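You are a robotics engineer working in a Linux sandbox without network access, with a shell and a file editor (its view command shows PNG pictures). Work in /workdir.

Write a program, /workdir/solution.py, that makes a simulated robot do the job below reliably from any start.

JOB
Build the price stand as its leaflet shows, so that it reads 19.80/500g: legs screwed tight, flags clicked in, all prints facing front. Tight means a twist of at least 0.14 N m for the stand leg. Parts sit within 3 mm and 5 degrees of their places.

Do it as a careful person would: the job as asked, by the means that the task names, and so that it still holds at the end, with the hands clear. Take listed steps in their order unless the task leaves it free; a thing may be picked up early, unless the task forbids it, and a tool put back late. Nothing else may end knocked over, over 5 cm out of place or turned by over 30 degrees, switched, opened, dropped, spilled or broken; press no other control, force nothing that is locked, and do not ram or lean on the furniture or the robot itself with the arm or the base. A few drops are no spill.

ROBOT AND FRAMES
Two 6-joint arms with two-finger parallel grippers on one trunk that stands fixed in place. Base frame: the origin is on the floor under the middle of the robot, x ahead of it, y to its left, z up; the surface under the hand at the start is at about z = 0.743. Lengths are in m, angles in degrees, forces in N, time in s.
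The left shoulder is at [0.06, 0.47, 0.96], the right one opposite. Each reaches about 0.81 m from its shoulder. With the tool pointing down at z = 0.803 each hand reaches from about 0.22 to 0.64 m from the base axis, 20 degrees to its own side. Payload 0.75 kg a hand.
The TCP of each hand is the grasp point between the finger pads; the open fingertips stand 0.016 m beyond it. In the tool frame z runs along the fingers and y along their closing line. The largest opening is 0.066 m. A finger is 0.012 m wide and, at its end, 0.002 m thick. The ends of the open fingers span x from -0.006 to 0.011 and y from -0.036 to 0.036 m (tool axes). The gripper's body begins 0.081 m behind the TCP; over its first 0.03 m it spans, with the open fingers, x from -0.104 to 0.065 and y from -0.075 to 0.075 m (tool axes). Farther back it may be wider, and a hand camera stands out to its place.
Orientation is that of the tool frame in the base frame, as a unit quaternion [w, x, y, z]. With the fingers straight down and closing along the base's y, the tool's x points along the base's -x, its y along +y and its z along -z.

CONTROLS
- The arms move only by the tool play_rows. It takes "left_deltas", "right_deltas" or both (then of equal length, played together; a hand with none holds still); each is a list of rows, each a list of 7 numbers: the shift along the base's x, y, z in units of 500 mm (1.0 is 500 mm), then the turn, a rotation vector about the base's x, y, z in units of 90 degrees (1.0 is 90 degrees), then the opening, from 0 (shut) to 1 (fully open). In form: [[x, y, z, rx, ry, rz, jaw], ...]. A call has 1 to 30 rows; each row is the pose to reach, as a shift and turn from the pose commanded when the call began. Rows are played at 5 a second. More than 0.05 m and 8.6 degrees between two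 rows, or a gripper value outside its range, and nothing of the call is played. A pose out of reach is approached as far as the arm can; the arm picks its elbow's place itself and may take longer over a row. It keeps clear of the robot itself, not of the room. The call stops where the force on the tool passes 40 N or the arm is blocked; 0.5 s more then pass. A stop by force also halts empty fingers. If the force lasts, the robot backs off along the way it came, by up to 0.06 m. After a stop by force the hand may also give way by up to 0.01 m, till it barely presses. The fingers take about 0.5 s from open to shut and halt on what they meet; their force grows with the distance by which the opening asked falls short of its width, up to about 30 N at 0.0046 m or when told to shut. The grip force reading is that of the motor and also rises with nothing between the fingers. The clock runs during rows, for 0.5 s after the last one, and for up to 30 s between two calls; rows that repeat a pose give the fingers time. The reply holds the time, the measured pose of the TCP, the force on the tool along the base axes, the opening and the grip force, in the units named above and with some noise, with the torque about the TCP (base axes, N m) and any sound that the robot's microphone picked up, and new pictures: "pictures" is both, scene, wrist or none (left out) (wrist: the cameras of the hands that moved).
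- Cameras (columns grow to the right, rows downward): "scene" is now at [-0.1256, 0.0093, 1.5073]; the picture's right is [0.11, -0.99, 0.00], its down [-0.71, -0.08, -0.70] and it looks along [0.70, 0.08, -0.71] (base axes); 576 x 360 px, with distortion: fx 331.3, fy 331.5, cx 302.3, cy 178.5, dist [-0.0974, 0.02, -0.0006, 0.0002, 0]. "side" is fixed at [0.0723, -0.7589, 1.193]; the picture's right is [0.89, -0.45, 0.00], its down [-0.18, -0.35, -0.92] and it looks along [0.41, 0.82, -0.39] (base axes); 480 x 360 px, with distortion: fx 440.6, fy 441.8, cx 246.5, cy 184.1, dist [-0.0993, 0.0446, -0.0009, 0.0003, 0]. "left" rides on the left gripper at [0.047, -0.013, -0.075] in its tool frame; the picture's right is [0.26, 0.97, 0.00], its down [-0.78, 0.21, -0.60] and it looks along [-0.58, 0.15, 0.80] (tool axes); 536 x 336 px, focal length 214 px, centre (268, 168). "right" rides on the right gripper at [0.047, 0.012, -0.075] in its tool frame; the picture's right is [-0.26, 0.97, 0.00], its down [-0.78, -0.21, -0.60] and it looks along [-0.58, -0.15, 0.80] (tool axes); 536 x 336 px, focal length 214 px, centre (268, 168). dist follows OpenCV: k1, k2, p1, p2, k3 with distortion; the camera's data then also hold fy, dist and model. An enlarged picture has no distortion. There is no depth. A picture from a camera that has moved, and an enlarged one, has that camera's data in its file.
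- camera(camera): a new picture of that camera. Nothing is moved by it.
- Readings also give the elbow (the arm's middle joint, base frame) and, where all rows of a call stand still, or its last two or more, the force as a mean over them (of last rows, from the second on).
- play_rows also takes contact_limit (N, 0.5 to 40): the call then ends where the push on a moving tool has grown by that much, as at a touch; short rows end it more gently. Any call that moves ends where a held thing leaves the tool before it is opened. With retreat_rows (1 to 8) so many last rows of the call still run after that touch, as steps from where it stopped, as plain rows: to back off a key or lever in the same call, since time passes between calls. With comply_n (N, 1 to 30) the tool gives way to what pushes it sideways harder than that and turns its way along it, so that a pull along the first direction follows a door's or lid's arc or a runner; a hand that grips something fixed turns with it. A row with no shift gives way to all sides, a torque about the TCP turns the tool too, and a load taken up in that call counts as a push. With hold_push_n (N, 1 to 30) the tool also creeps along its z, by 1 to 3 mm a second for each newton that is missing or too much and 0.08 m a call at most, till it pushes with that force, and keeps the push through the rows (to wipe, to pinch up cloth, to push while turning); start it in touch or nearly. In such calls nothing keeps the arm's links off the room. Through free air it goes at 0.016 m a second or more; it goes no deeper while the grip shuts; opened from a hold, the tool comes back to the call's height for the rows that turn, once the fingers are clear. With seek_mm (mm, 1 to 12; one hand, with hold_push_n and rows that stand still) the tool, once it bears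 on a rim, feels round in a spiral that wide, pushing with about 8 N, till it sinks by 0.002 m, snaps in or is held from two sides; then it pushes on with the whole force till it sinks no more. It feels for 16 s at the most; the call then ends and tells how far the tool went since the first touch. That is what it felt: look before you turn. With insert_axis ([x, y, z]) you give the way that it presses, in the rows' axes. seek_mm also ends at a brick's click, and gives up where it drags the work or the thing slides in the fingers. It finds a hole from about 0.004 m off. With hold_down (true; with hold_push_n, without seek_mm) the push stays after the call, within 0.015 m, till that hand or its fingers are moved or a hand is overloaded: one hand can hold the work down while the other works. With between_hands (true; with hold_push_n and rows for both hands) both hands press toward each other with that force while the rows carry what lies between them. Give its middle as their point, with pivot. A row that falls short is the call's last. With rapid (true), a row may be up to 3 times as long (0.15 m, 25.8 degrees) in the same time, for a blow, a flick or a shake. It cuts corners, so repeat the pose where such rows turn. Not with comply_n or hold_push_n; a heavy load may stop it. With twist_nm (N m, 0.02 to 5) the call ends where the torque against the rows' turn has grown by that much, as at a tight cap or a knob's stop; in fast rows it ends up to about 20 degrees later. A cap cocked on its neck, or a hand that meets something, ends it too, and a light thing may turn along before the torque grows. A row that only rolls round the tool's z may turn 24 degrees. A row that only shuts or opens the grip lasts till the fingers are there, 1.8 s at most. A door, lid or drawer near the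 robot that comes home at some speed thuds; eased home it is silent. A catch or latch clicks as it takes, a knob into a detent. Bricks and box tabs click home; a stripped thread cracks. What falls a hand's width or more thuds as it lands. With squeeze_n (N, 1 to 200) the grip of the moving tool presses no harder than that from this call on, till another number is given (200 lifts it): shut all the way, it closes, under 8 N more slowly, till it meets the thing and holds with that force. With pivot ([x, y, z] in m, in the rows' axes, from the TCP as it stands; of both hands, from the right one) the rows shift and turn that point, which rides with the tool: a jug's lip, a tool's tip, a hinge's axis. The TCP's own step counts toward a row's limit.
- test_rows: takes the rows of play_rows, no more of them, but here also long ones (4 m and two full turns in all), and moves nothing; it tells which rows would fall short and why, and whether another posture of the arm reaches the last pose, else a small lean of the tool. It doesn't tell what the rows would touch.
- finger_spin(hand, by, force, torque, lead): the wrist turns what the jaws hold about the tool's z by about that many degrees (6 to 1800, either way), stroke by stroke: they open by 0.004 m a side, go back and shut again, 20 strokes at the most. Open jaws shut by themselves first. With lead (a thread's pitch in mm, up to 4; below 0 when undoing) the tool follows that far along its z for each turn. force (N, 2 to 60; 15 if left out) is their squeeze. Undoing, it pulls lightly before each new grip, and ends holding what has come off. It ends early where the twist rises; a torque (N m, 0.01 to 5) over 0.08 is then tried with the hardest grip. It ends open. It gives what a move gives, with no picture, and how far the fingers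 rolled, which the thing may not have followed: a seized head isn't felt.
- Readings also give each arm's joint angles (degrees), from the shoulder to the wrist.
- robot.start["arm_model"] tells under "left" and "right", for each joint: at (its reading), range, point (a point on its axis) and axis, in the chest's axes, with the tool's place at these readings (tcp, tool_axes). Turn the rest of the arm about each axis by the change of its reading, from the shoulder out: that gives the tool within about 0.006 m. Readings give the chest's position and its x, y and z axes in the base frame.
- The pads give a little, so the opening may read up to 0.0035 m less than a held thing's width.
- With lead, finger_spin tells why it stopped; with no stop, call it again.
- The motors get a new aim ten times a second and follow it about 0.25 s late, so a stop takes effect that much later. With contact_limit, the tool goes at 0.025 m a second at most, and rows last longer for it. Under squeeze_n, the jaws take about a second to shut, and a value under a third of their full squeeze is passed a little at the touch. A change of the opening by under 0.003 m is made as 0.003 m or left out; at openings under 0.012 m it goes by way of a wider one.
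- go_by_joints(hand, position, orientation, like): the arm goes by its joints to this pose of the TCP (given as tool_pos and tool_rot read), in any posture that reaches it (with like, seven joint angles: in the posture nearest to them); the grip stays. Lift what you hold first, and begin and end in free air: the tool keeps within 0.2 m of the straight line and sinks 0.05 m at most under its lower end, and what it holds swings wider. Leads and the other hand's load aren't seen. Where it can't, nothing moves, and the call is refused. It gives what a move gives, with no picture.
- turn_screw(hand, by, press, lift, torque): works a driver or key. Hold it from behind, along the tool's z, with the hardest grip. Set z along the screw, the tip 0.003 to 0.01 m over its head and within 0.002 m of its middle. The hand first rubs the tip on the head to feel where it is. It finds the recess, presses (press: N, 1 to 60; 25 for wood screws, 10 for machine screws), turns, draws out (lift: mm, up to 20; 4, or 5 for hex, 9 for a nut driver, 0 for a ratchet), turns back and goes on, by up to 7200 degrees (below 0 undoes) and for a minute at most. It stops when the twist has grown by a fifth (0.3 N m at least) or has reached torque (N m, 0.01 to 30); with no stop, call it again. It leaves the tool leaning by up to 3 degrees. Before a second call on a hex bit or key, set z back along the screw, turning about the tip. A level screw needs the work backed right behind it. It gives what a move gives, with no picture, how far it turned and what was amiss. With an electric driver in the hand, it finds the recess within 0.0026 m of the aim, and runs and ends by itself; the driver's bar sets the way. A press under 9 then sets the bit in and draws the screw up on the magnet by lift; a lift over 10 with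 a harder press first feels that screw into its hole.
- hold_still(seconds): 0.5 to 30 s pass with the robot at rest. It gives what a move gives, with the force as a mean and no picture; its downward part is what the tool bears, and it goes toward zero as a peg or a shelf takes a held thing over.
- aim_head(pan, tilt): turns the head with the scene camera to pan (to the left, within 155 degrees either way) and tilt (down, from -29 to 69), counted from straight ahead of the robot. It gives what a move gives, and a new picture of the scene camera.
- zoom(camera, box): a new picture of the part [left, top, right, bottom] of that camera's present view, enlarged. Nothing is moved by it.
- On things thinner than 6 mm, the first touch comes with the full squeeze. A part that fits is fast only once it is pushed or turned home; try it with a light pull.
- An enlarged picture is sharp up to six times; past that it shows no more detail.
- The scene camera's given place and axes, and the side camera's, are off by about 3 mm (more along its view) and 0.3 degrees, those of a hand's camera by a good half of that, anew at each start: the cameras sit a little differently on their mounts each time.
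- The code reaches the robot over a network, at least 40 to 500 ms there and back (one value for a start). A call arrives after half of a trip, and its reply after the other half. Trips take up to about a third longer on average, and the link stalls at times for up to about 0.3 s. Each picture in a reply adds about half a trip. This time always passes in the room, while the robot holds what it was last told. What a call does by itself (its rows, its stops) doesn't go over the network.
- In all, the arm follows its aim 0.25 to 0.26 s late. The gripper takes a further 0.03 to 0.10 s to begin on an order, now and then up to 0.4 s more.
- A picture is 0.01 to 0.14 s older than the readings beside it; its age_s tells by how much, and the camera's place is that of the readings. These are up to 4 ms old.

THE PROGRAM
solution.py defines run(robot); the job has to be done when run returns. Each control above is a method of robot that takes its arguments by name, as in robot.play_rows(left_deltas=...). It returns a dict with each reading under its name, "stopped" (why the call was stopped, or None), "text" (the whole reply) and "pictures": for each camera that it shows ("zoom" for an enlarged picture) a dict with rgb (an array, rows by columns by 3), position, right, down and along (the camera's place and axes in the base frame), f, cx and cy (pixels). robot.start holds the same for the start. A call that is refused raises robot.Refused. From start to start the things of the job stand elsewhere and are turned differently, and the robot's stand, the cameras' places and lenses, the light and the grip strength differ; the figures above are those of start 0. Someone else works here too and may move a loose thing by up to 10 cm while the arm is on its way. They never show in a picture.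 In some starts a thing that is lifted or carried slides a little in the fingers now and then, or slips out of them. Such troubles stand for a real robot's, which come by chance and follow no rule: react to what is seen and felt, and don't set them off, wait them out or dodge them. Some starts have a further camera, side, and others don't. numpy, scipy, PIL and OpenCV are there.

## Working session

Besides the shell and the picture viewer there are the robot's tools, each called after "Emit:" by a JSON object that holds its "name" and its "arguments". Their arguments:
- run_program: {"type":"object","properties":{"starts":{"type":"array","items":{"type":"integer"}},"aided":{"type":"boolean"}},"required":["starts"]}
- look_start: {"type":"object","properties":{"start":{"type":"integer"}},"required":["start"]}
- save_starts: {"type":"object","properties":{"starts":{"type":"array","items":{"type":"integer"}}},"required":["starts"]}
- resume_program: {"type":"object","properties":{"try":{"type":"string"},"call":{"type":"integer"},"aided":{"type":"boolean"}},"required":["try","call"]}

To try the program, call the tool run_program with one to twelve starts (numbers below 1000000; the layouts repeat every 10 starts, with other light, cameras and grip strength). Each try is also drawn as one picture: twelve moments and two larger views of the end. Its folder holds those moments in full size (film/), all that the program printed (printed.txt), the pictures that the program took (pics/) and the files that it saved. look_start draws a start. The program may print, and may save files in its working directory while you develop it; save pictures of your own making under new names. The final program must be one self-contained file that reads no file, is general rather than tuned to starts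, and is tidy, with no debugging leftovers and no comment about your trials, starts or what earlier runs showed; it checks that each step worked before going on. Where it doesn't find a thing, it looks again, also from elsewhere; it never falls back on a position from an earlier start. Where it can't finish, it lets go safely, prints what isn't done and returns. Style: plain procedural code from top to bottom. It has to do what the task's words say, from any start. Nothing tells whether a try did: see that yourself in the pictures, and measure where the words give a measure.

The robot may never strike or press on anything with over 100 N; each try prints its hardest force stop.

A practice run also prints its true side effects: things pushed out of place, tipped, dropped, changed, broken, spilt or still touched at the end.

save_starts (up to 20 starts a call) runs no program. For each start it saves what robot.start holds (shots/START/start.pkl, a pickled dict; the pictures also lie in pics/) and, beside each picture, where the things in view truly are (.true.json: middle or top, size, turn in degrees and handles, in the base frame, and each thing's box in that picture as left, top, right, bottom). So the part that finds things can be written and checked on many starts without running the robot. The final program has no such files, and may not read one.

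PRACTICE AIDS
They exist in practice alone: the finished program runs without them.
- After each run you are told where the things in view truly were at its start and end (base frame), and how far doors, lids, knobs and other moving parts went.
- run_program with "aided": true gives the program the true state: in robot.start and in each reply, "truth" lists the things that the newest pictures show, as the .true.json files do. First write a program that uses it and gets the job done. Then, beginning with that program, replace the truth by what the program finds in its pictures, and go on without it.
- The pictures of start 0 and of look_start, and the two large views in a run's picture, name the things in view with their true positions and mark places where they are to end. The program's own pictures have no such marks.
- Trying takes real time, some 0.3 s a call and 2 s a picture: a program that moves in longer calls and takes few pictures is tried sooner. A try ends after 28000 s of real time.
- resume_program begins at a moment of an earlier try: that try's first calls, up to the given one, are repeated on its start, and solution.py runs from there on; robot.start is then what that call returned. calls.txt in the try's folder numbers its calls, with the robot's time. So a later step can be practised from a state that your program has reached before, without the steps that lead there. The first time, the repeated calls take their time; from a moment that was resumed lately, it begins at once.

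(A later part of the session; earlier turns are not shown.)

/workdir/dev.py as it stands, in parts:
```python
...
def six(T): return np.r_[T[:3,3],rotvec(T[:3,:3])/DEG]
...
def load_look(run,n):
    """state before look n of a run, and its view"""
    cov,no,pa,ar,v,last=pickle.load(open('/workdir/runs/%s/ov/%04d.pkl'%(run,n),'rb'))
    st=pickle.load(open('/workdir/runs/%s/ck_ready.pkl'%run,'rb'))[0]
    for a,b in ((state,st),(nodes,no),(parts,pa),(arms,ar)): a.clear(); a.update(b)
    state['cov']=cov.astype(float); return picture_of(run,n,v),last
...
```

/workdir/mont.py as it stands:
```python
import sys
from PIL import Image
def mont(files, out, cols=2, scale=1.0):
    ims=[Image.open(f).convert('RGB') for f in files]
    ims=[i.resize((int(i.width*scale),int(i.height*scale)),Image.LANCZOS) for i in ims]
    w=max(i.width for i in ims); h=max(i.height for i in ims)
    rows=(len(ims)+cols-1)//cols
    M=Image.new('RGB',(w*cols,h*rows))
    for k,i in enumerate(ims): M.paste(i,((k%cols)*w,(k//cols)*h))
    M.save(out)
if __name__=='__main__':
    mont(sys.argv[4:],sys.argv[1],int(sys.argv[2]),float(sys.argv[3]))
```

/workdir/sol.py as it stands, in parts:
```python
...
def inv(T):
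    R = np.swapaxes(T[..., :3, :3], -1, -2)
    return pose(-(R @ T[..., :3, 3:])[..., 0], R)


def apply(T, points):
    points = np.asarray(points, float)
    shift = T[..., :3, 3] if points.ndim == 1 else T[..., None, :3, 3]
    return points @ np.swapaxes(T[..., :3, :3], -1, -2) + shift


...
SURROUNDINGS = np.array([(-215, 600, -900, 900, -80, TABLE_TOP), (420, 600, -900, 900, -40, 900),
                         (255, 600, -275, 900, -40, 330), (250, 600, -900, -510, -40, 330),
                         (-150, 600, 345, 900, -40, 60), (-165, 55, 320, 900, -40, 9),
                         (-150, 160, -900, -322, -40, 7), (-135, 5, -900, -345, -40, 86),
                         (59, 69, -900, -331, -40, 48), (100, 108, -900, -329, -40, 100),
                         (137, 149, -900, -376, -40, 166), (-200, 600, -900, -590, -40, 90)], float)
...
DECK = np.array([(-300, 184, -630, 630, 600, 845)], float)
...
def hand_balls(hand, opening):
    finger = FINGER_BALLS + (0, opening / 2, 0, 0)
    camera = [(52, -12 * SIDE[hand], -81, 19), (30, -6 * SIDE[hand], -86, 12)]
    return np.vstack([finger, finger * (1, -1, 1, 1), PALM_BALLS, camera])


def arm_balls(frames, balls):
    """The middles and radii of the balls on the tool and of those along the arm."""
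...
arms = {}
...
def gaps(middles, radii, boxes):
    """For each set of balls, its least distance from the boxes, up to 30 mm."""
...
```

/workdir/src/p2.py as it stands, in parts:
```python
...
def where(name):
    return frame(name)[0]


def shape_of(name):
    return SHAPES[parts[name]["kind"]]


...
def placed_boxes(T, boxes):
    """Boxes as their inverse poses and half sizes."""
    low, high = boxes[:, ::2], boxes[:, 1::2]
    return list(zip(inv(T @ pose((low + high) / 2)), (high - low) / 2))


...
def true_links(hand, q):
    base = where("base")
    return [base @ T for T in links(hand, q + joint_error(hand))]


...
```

View /workdir/tmp/a.png

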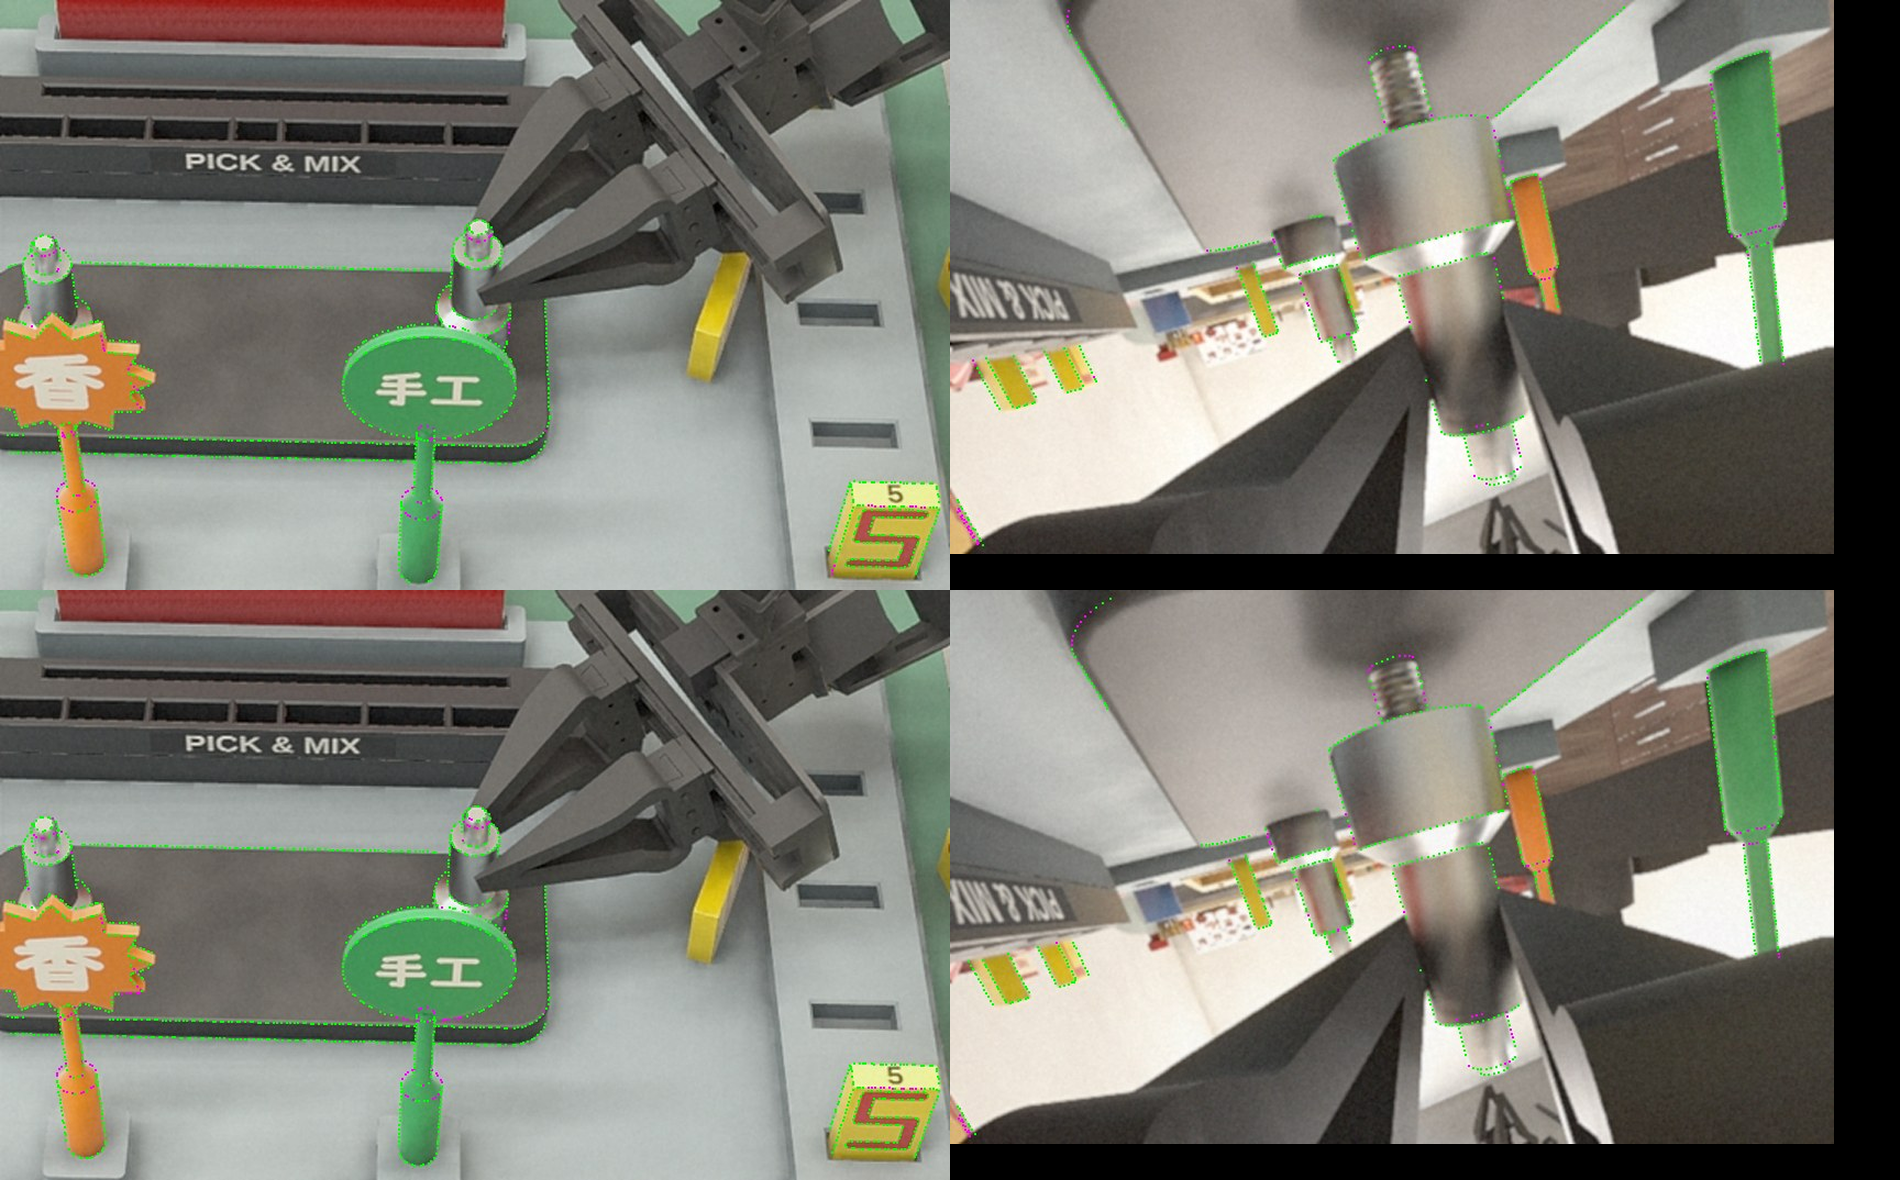

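```bash
cd /workdir && cat > tmp/t.py <<'E'
from dev import *
ims=[]
for n in (217,246+1):
    v,last=load_look('025_start122',n)
    h='right'; print(six(where(h)),six(where('leg 1')))
    mid,rad=arm_balls(true_links(h,arms[h]['q']),hand_balls(h,arms[h]['opening']))
    for nm in list(parts)+['sur','deck']:
        if nm=='leg 1': continue
        bx=placed_boxes(np.eye(4),SURROUNDINGS) if nm=='sur' else placed_boxes(where('base'),DECK) if nm=='deck' else placed_boxes(where(nm),shape_of(nm)['boxes'])
        g=np.array([gaps(m[None,None],np.array([r]),bx)[0] for m,r in zip(mid,rad)])
        if g.min()<25: k=g.argmin(); print(n,nm,'%.1f'%g.min(),mid[k],rad[k],apply(inv(where(h)),mid[k]))
E
./py tmp/t.py; ls runs/025_start122/film; python3 mont.py tmp/a.png 2 1.5 runs/025_start122/ov/0208_scene.jpg runs/025_start122/ov/0209_scene.jpg runs/025_start122/ov/0247_scene.jpg runs/025_start122/film/0[67]*.png
```

```text
[ -18.69  -88.29   64.48 -106.45   63.97   76.87] [-24.17 -79.34  22.42   0.57   0.28 119.85]
217 board 16.8 [  15.41 -176.33   41.43] 19.0 [ 52.2   11.87 -81.1 ]
217 tile30 3 12.7 [  15.41 -176.33   41.43] 19.0 [ 52.2   11.87 -81.1 ]
[ -18.09  -89.15   67.56 -105.36   62.44   77.74] [-23.53 -79.69  25.84   0.2   -0.2  120.06]
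247 board 17.2 [  16.24 -176.22   41.9 ] 19.0 [ 52.13  11.85 -81.  ]
247 tile30 3 13.5 [  16.24 -176.22   41.9 ] 19.0 [ 52.13  11.85 -81.  ]
00_0s.png
01_32s.png
02_74s.png
03_97s.png
04_124s.png
05_159s.png
06_213s.png
07_271s.png
08_340s.png
09_427s.png
10_561s.png
11_660s.png
```

View /workdir/runs/025_start122/film.png

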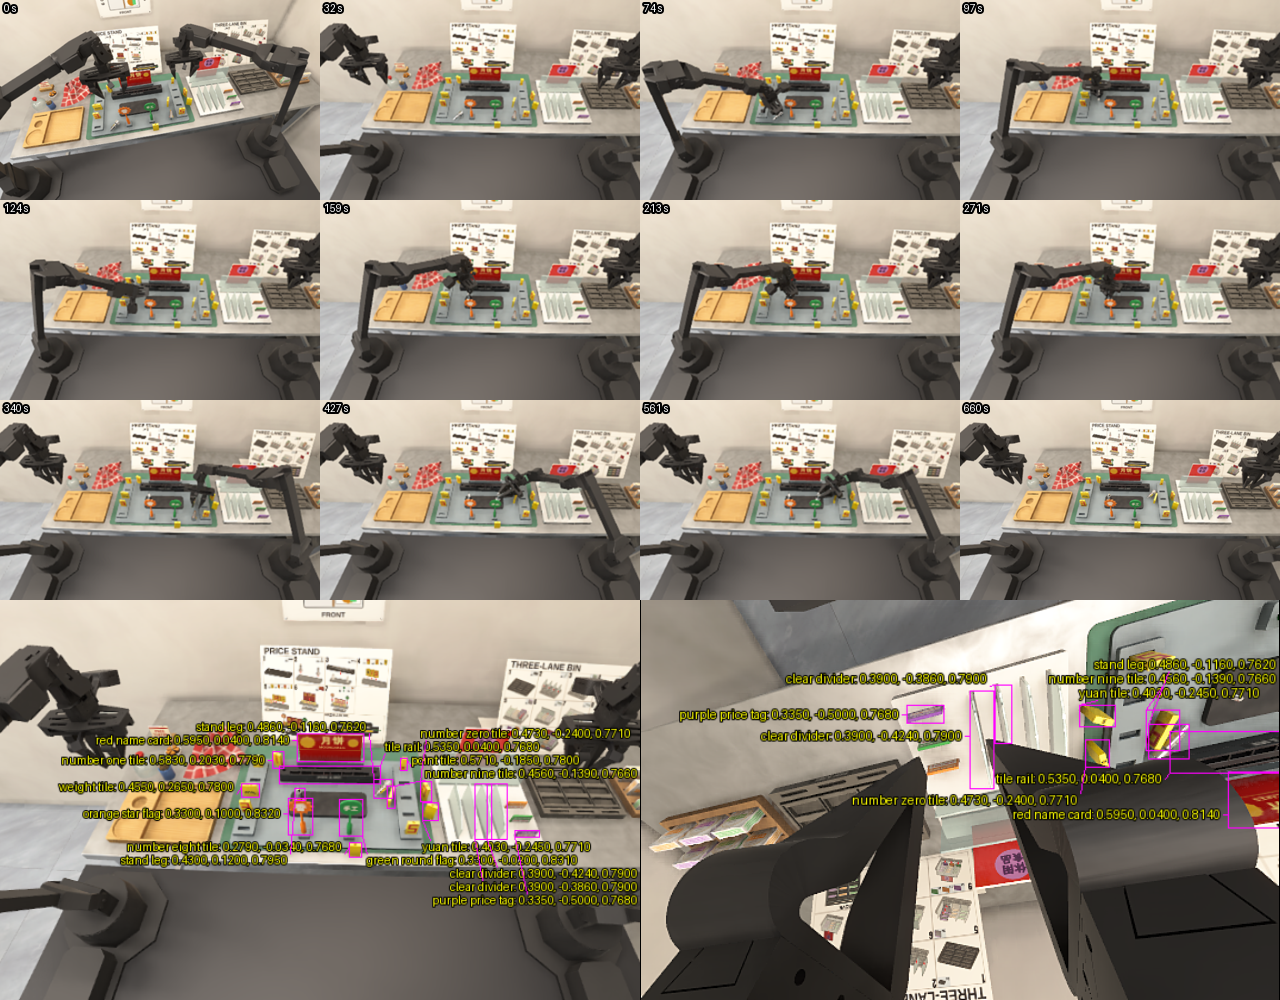

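```bash
cd /workdir && grep -A16 "PROGRESS left leg" runs/025_start122/log.txt | grep "tile30 3\|foot"; grep "^  look" runs/025_start122/log.txt | grep "tile30_3" | cut -c1-160 | head -20; sed -n '/359 t=.*put/,$p' runs/025_start122/log.txt | grep -v "^   part\|^  look" | cut -c1-190 | head -50; python3 mont.py tmp/a.png 2 1.1 runs/025_start122/ov/0209_scene.jpg runs/025_start122/ov/0247_scene.jpg runs/025_start122/film/09*.png runs/025_start122/film/10*.png
```

```text
   part foot board [-24.6  -0.1   0.    0.    0.   -0.1]  
   part tile30 3 board [ -37.7 -165.5   27.6   -0.4   -0.2   70.7]  nine
   part leg 0 foot [  -0.    80.1   13.    -0.1    0.3 -120. ]  
  look 39 right board 0.97 rail 0.98 foot 0.98 leg_1 0.75 tile30_3 1.00 tile30_4 0.92 tile30_6 0.98
  look 92 left board 0.93 rail 0.97 foot 0.84 star 0.76 round 0.97 tile30_3 0.90 tile30_6 0.81 tile30_7 0.80 tile16 0.96 *leg_0 0.79
  look 95 left board 0.96 rail 0.88 foot 0.67 star 0.72 round 1.00 tile30_3 0.88 tile30_6 0.70 tile30_7 0.78 tile16 0.83 *leg_0 0.75
  look 99 left board 0.95 rail 1.00 foot 0.88 star 0.74 round 1.00 tile30_3 0.84 tile30_6 0.69 tile30_7 0.81 tile16 0.80 *leg_0 0.72
  look 104 left board 0.97 rail 0.81 foot 0.93 star 0.75 round 0.98 leg_1 0.79 tile30_2 1.00 tile30_3 0.95 tile30_6 0.71 tile30_7 0.78 tile16 0.76 *leg_0 0.90
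  look 209 scene board 0.96 foot 0.99 round 0.88 tile30_2 0.91 *tile30_3 0.84
  look 301 right board 0.93 foot 0.87 tile30_3 0.83 tile30_7 0.94 *leg_1 0.87
  look 368 scene board 0.94 foot 0.99 round 0.86 tile16 0.91 *tile30_3 0.80
  look 378 right board 0.76 rail 0.72 tile30_3 0.52 *leg_1 0.48
  look 381 right board 0.83 rail 0.77 foot 1.00 tile30_3 0.78 *leg_1 0.79
  look 384 right board 0.95 rail 0.79 foot 0.96 tile30_3 0.76 *leg_1 0.73
  look 389 right board 0.74 rail 0.67 tile30_3 0.78 *leg_1 0.79
## 359 t=588 put leg 1 board [-135.  -110.    13.9   74.1   74.1  -66. ] 0
  move 361 right 35 miss [2.3 1.7 1.4] open 16.3 [-132.4 -108.6   35.2   74.4   73.9  -65.4] inhand [  35.9    0.1   22.1   -1.7 -108.     1.1] trim [0. 0. 0.] 
### 363 t=598 lose tile30 2
## 363 put -> False cpu 1
## 363 t=598 survey
  move 364 right 14 miss [ 0.3  0.1 -0.6] open 16.3 [-219.4 -469.8  315.2    1.    71.9    1.8] inhand [  35.9    0.1   22.1   -1.7 -108.     1.1] trim [0. 0. 0.] 
### 370 t=603 adopt {kind=tile30 rest=board mark=1.88}
## 370 survey -> None cpu 2
## 370 t=603 plan leg 1 [-24.2 -80.   17.5   0.    0.    0.1]
## 370 plan -> {hand=right tool=[-183.5 -469.8  337.3   -0.2  179.9    0.1] width=18 cost=15.90 target=[  51.2 -181.2   13.9 -107.4   44.5   95.6] final=False} cpu 0
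>> 370 right leg leg 1 held right False 15.90
## 370 t=603 put leg 1 board [  51.2 -181.2   13.9 -107.4   44.5   95.6] 0
  move 371 right 25 miss [-0.3 -2.2 -1.2] open 16.3 [  50.7 -183.9   32.9 -107.5   45.1   95.5] inhand [  35.9    0.1   22.1   -1.7 -108.     1.1] trim [0. 0. 0.] 
  move 376 right 4 miss [ 0.6 -0.3 -0.3] open 16.3 [  52.1 -180.2   17.2 -107.4   44.2   95.7] inhand [  36.     0.1   22.    -1.7 -108.1    1.1] trim [0.2 1.1 0.6] 
  move 379 right 10 miss [1.3 1.3 5.4] open 16.3 [  52.1 -179.3   22.9 -107.3   44.2   95.2] inhand [ 38.3   0.3   3.4  -0.4 -87.8   1.1] trim [-0.2  0.5  0.5] 
  move 382 right 2 miss [1.5 2.9 6.5] open 16.3 [  52.1 -178.7   15.4 -107.6   43.7   95.5] inhand [ 37.9   0.2  10.1  -0.4 -90.3   0.8] trim [-0.6 -0.5 -2.6] 
### 384 t=624 let_go leg 1 board [  51.2 -181.2   13.9 -107.4   44.5   95.6] False
  move 387 right 6 miss [ 0.9  0.1 -1.4] open 27.3  trim [-0.6 -0.5 -2.6] 
### 389 let_go -> None cpu 0
## 389 put -> True cpu 2
## 389 t=630 plan leg 1 [-24.1 -79.9  17.5   0.    0.    0.1]
## 389 plan -> None cpu 1
## 389 t=630 clear_way leg 1 right leg
### 389 t=630 plan leg 1 [-24.1 -79.9  17.5   0.    0.    0.1] [rail]
### 389 plan -> {hand=right tool=[  28.7 -153.9   21.6 -161.6   64.6   19. ] width=18 cost=18.89 target=[  30.  -140.    13.9    0.    96.6    0. ] final=False} cpu 1
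### 389 t=630 set_aside rail [[[-31.  156.1 -10.8   0.    0.    0. ] [68.49 67.82 52.53]] [[-61.3 140.  -10.3   0.    0.    0. ] [67.9  49.   52.53]] [[ 24.1  79.9 -49.    0.    0.    0. ] [
#### 389 t=630 plan rail [-24.2   0.1  62.    0.    0.    0.1]
#### 389 plan -> None cpu 0
### 389 set_aside -> False cpu 0
## 389 clear_way -> False cpu 1
## 389 t=630 plan leg 1 [-24.1 -79.9  17.5   0.    0.    0.1]
## 389 plan -> None cpu 1
## 389 t=630 clear_way leg 1 right leg
### 389 t=630 plan leg 1 [-24.1 -79.9  17.5   0.    0.    0.1] [rail]
### 389 plan -> {hand=right tool=[  28.7 -153.9   21.6 -161.6   64.6   19. ] width=18 cost=18.89 target=[  30.  -140.    13.9    0.    96.6    0. ] final=False} cpu 1
### 389 t=630 set_aside rail [[[-31.  156.1 -10.8   0.    0.    0. ] [68.49 67.82 52.53]] [[-61.3 140.  -10.3   0.    0.    0. ] [67.9  49.   52.53]] [[ 24.1  79.9 -49.    0.    0.    0. ] [
#### 389 t=630 plan rail [-24.2   0.1  62.    0.    0.    0.1]
#### 389 plan -> None cpu 0
### 389 set_aside -> False cpu 0
## 389 clear_way -> False cpu 1
## 389 t=630 plan leg 1 [-24.1 -79.9  17.5   0.    0.    0.1]
## 389 plan -> None cpu 1
## 389 t=630 clear_way leg 1 right leg
### 389 t=630 plan leg 1 [-24.1 -79.9  17.5   0.    0.    0.1] [rail]
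### 389 plan -> {hand=right tool=[  28.7 -153.9   21.6 -161.6   64.6   19. ] width=18 cost=18.89 target=[  30.  -140.    13.9    0.    96.6    0. ] final=False} cpu 1
### 389 t=630 set_aside rail [[[-31.  156.1 -10.8   0.    0.    0. ] [68.49 67.82 52.53]] [[-61.3 140.  -10.3   0.    0.    0. ] [67.9  49.   52.53]] [[ 24.1  79.9 -49.    0.    0.    0. ] [
#### 389 t=630 plan rail [-24.2   0.1  62.    0.    0.    0.1]
#### 389 plan -> None cpu 0
### 389 set_aside -> False cpu 0
## 389 clear_way -> False cpu 1
```

View /workdir/tmp/a.png

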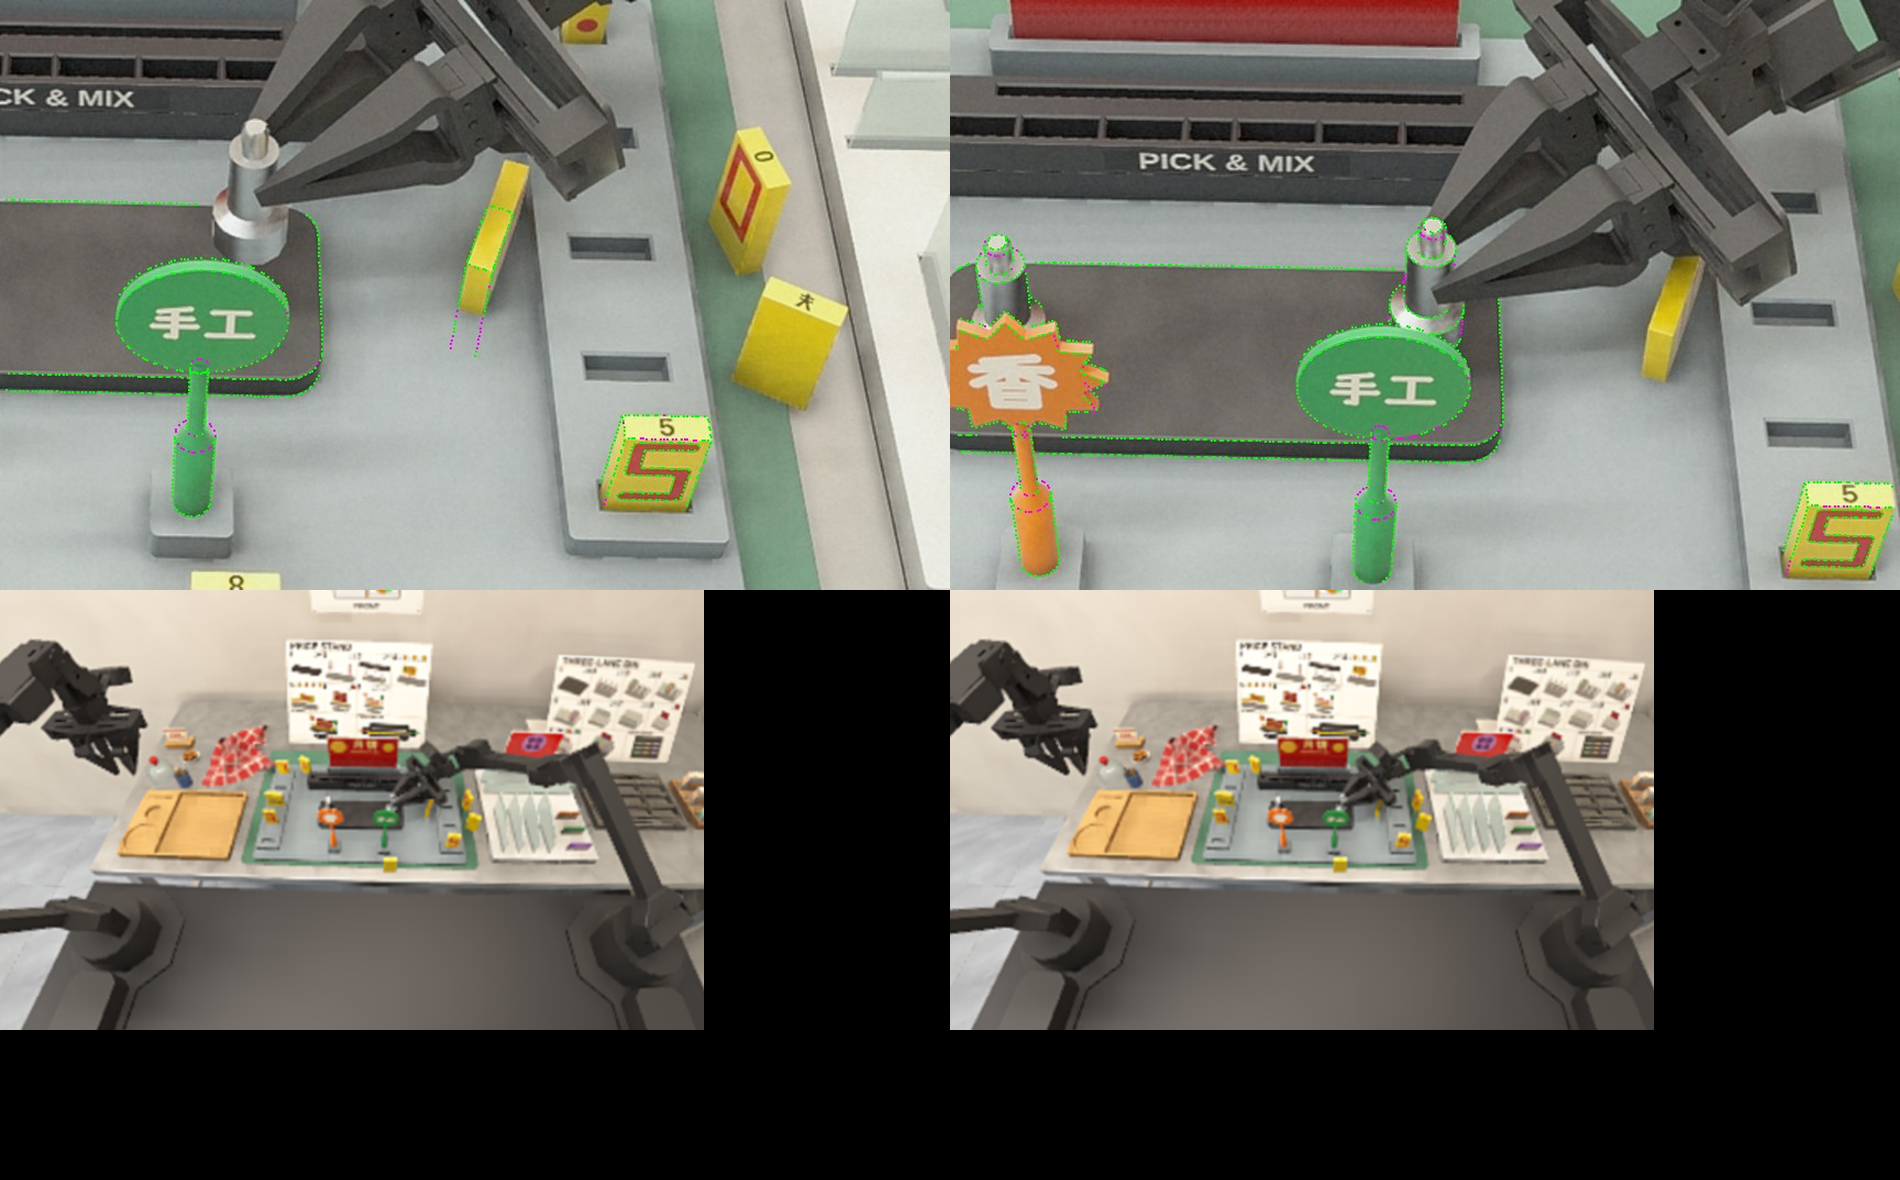

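```bash
cd /workdir && sed -n '/PROGRESS star/,$p' runs/025_start128/log.txt | grep -v "^   part" | sed 's/<function.*//' | cut -c1-200 | awk '/^  look/{s="  look "$2" "$3; for(i=4;i<=NF;i+=2) if($i~/round|star|rail/) s=s" "$i" "$(i+1); print s; next}{print}' | head -120
```

```text
PROGRESS star True 1554.6
CHECKPOINT star 1058
# 1058 t=1555 fit round
## 1058 t=1555 plan round [ -28.6 -135.4   97.8    0.    -0.4   -1.2]
## 1058 plan -> {hand=right tool=[-123.2  -65.7  141.9 -116.5 -115.8  -19.7] width=5 cost=0.25 target=[ -28.6 -135.4   97.8    0.    -0.4   -1.2] final=True} cpu 0
>> 1058 round round take right True 0.25
## 1058 t=1555 grip round {hand=right tool=[-123.2  -65.7  141.9 -116.5 -115.8  -19.7] width=5 cost=0.25 target=[ -28.6 -135.4   97.8    0.    -0.4   -1.2] final=True} 
  move 1059 left 14 miss [0.7 0.7 0.1] open 13.8  trim [0. 0. 0.] 
  move 1060 right 14 miss [-2.3  0.   4.1] open 13.8  trim [0. 0. 0.] 
  look 1062 scene rail 0.69 star 0.75 *round 0.87
  look 1063 right rail 0.86 *round 0.88
  move 1064 right 7 miss [-0.1 -0.   0.6] open 13.8  trim [ 1.1  0.3 -2.5] 
  look 1065 scene rail 0.78 star 0.90 *round 0.86
  look 1066 right rail 0.91 *round 0.65
  move 1067 right 2 miss [0.2 0.1 1.7] open 13.8  trim [ 0.4  0.4 -1.5] 
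  look 1068 scene rail 0.77 star 0.75 *round 0.82
  look 1069 right rail 0.84 *round 0.76
## 1070 grip -> True cpu 2
  move 1071 right 6 miss [-0.4 -0.  -1.7] open 2.8 [-123.1  -59.2   48.3    0.2   -0.2    0.1] inhand [-38.    0.  121.8 116.4 116.4  20.5] trim [ 0.4  0.4 -1.5] 
  look 1072 scene rail 0.84 star 0.77 *round 0.83
  look 1073 right rail 0.79 *round 0.66
## 1073 t=1575 plan round [ -28.8 -135.4   97.9    0.    -0.4   -1.2]
## 1073 plan -> {hand=right tool=[-124.   -66.3  176.1 -116.2 -116.6  -20.7] width=5 cost=3.16 target=[ -28.8 -135.4   97.9    0.    -0.4   -1.2] final=True} cpu 0
>> 1073 round round held right True 3.16
## 1073 t=1575 put round rail [   0. -136.   36.    0.    0.    0.] 10.00
  move 1074 right 8 miss [ 0.8  0.4 -0.5] open 2.8 [ -28.3 -135.2  127.3   -0.    -0.4   -1.3] inhand [-37.6  -0.3 121.1 117.  115.9  20.5] trim [0. 0. 0.] 
  look 1076 scene rail 0.92 *round 0.91
  look 1077 right rail 0.86 *round 0.65
  move 1078 right 4 miss [-0.  -0.  -0.7] open 2.8 [ -29.6 -135.8  110.4   -0.    -0.3   -1. ] inhand [-38.1  -0.3 121.1 116.9 115.8  20.7] trim [-0.6 -0.3  0.2] 
  look 1079 scene rail 0.90 *round 0.91
  look 1080 right rail 0.80 *round 0.77
  move 1081 right 5 miss [-0.4 -0.1  2.1] open 2.8 [ -29.5 -135.6  113.4    0.    -0.4   -1.1] inhand [-38.6  -2.2 124.7 117.7 117.   20.8] trim [-0.3 -0.1  0.4] 
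  look 1082 scene rail 0.90 *round 0.87
  look 1083 right rail 0.79 *round 0.63
  move 1084 right 6 miss [ 0.4  0.5 -0.5] open 2.8 [ -28.  -134.9  109.3   -0.    -0.5   -1.3] inhand [-38.3  -0.3 121.3 116.7 116.1  20.5] trim [ 0.1 -0.1 -1.4] 
  look 1085 scene rail 0.85 *round 0.89
  look 1086 right rail 0.82 *round 0.72
  move 1087 right 4 miss [-0.2 -0.3 -2.1] open 2.8 [ -29.4 -136.    98.5    0.1   -0.3   -1.3] inhand [-38.4  -0.3 121.4 116.7 116.   20.5] trim [-0.3 -0.5 -0.5] 
  move 1088 right 2 miss [-0.2 -0.6  5.4] open 2.8 [ -28.6 -135.7   99.9    0.3   -0.7   -1.1] inhand [-38.4  -0.3 121.4 116.7 116.   20.5] trim [-0.3 -0.5 -0.5] 
  look 1089 scene rail 0.95 *round 0.86
  look 1090 right rail 0.74 *round 0.69
### 1090 t=1593 let_go round rail [  -0. -136.   36.    0.    0.    0.] True
  move 1093 right 6 miss [ 0.4  0.8 -3.4] open 13.8  trim [-0.3 -0.5 -0.5] 
  look 1094 scene rail 0.93 *round 0.86
  look 1095 right rail 0.91 *round 0.77
### 1095 let_go -> None cpu 0
## 1095 put -> True cpu 3
# 1095 fit -> True cpu 5
PROGRESS round True 1598.4
CHECKPOINT round 1095
# 1095 t=1598 click_flags
## 1095 t=1598 grip star {hand=left tool=[-23.5 134.2 225.8 128.4 126.    0.4] width=5.00}
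  move 1096 right 14 miss [-0.8 -0.8 -0.7] open 13.8  trim [0. 0. 0.] 
  move 1097 left 14 miss [0. 1. 2.] open 13.8  trim [0. 0. 0.] 
  look 1099 scene rail 0.80 *star 0.82
  look 1100 left rail 0.91 *star 0.64
  move 1101 left 6 miss [0.2 0.6 1.4] open 13.8  trim [-0.3 -0.7 -1.1] 
  look 1102 scene rail 0.80 *star 0.83
  look 1103 left rail 0.97 *star 0.52
  move 1104 left 3 miss [ 0.3  0.  -0.4] open 13.8  trim [-0.3 -0.6 -1.3] 
  look 1105 scene rail 0.80 *star 0.81
  look 1106 left rail 0.99 *star 0.54
  move 1107 left 1 miss [-0.1 -0.3 -0.2] open 13.8  trim [-0.6 -0.3 -0.3] 
  look 1108 scene rail 0.80 *star 0.78
  look 1109 left rail 1.00 *star 0.48
## 1110 grip -> True cpu 2
  move 1111 left 1 miss [0.7 0.3 0.4] open 2.8 [-22.6 136.6  96.9   0.   -0.5  -1. ] inhand [   2.7    0.   128.3 -127.3 -127.3    0. ] trim [-0.6 -0.3 -0.3] 
## 1111 t=1620 grip round {hand=right tool=[ -28.5 -142.   225.7 -116.9 -115.8  -21. ] width=5.00}
  move 1112 right 14 miss [-0.  -0.2 -1.4] open 13.8  trim [0. 0. 0.] 
  look 1114 scene rail 0.88 *round 0.77
  look 1115 right rail 0.97 *round 0.94
  move 1116 right 7 miss [-0.6  0.7  0.7] open 13.8  trim [-0.4  0.1  1.1] 
  look 1117 scene rail 0.87 *round 0.88
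  look 1118 right rail 0.94 *round 0.76
  move 1119 right 2 miss [0.7 1.  2.4] open 13.8  trim [-0.2 -0.5 -0.1] 
  look 1120 scene rail 0.92 *round 0.89
  look 1121 right rail 0.86 *round 0.76
  move 1122 right 2 miss [ 0.2  0.  -0.2] open 13.8  trim [-0.9 -0.8 -1.6] 
  look 1123 scene rail 0.89 *round 0.83
  look 1124 right rail 0.93 *round 0.88
## 1125 grip -> True cpu 2
  move 1126 right 5 miss [0.4 0.6 2.4] open 2.8 [ -28.5 -135.2   99.1    0.2   -0.6   -1.3] inhand [-37.8   0.  131.  116.4 116.4  20.5] trim [-0.9 -0.8 -1.6] 
>> 1127 push 6 1 [34.97 33.70]
>> 1128 push 10 1 [34.88 31.80]
>> 1129 push 14 1 [34.98 31.73]
>> 1130 push 18 1 [34.92 31.49]
>> 1131 push 22 1 [34.82 31.48]
>> 1132 push 26 1 [34.69 31.20]
>> 1133 push 30 1 [34.58 31.01]
   TEXT 1134 stops so far: 1, the hardest at 40 N
   TEXT 1134 stopped in row 2 (right hand): the force on the tool passed its limit at 40 N (the readings are from after the stop); the commanded pose is now the measured one
>> 1134 push 34 1 [34.64 30.82]
   TEXT 1135 stops so far: 1, the hardest at 40 N
   TEXT 1136 stops so far: 1, the hardest at 40 N
   TEXT 1137 stops so far: 2, the hardest at 40 N
   TEXT 1137 stopped in row 3 (right hand): the force on the tool passed its limit at 40 N (the readings are from after the stop); the commanded pose is now the measured one
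>> 1137 push 38 1 [34.81 30.39]
   TEXT 1138 stops so far: 2, the hardest at 40 N
   TEXT 1139 stops so far: 2, the hardest at 40 N
   TEXT 1140 stops so far: 2, the hardest at 40 N
## 1140 t=1651 let_go star rail [  0. 136.  35.   0.   0.   0.] True
   TEXT 1141 stops so far: 2, the hardest at 40 N
   TEXT 1142 stops so far: 2, the hardest at 40 N
   TEXT 1143 stops so far: 2, the hardest at 40 N
  move 1143 left 6 miss [-1.   0.7  0.3] open 13.8  trim [-0.6 -0.3 -0.3] 
  look 1144 scene rail 0.84 *star 0.81
  look 1145 left rail 0.81 *star 0.64
## 1145 let_go -> None cpu 1
## 1145 t=1656 let_go round rail [   0. -136.   35.    0.    0.    0.] True
   TEXT 1146 stops so far: 2, the hardest at 40 N
   TEXT 1147 stops so far: 2, the hardest at 40 N
   TEXT 1148 stops so far: 2, the hardest at 40 N
  move 1148 right 6 miss [-0.1 -1.  -0.7] open 13.8  trim [-0.9 -0.8 -1.6] 
  look 1149 scene rail 0.91 *round 0.35
  look 1150 right rail 0.81 *round 0.49
### 1150 t=1662 lose round
## 1150 let_go -> None cpu 0
# 1150 click_flags -> False cpu 5
PROGRESS click False 1661.5
CHECKPOINT click 1150
```

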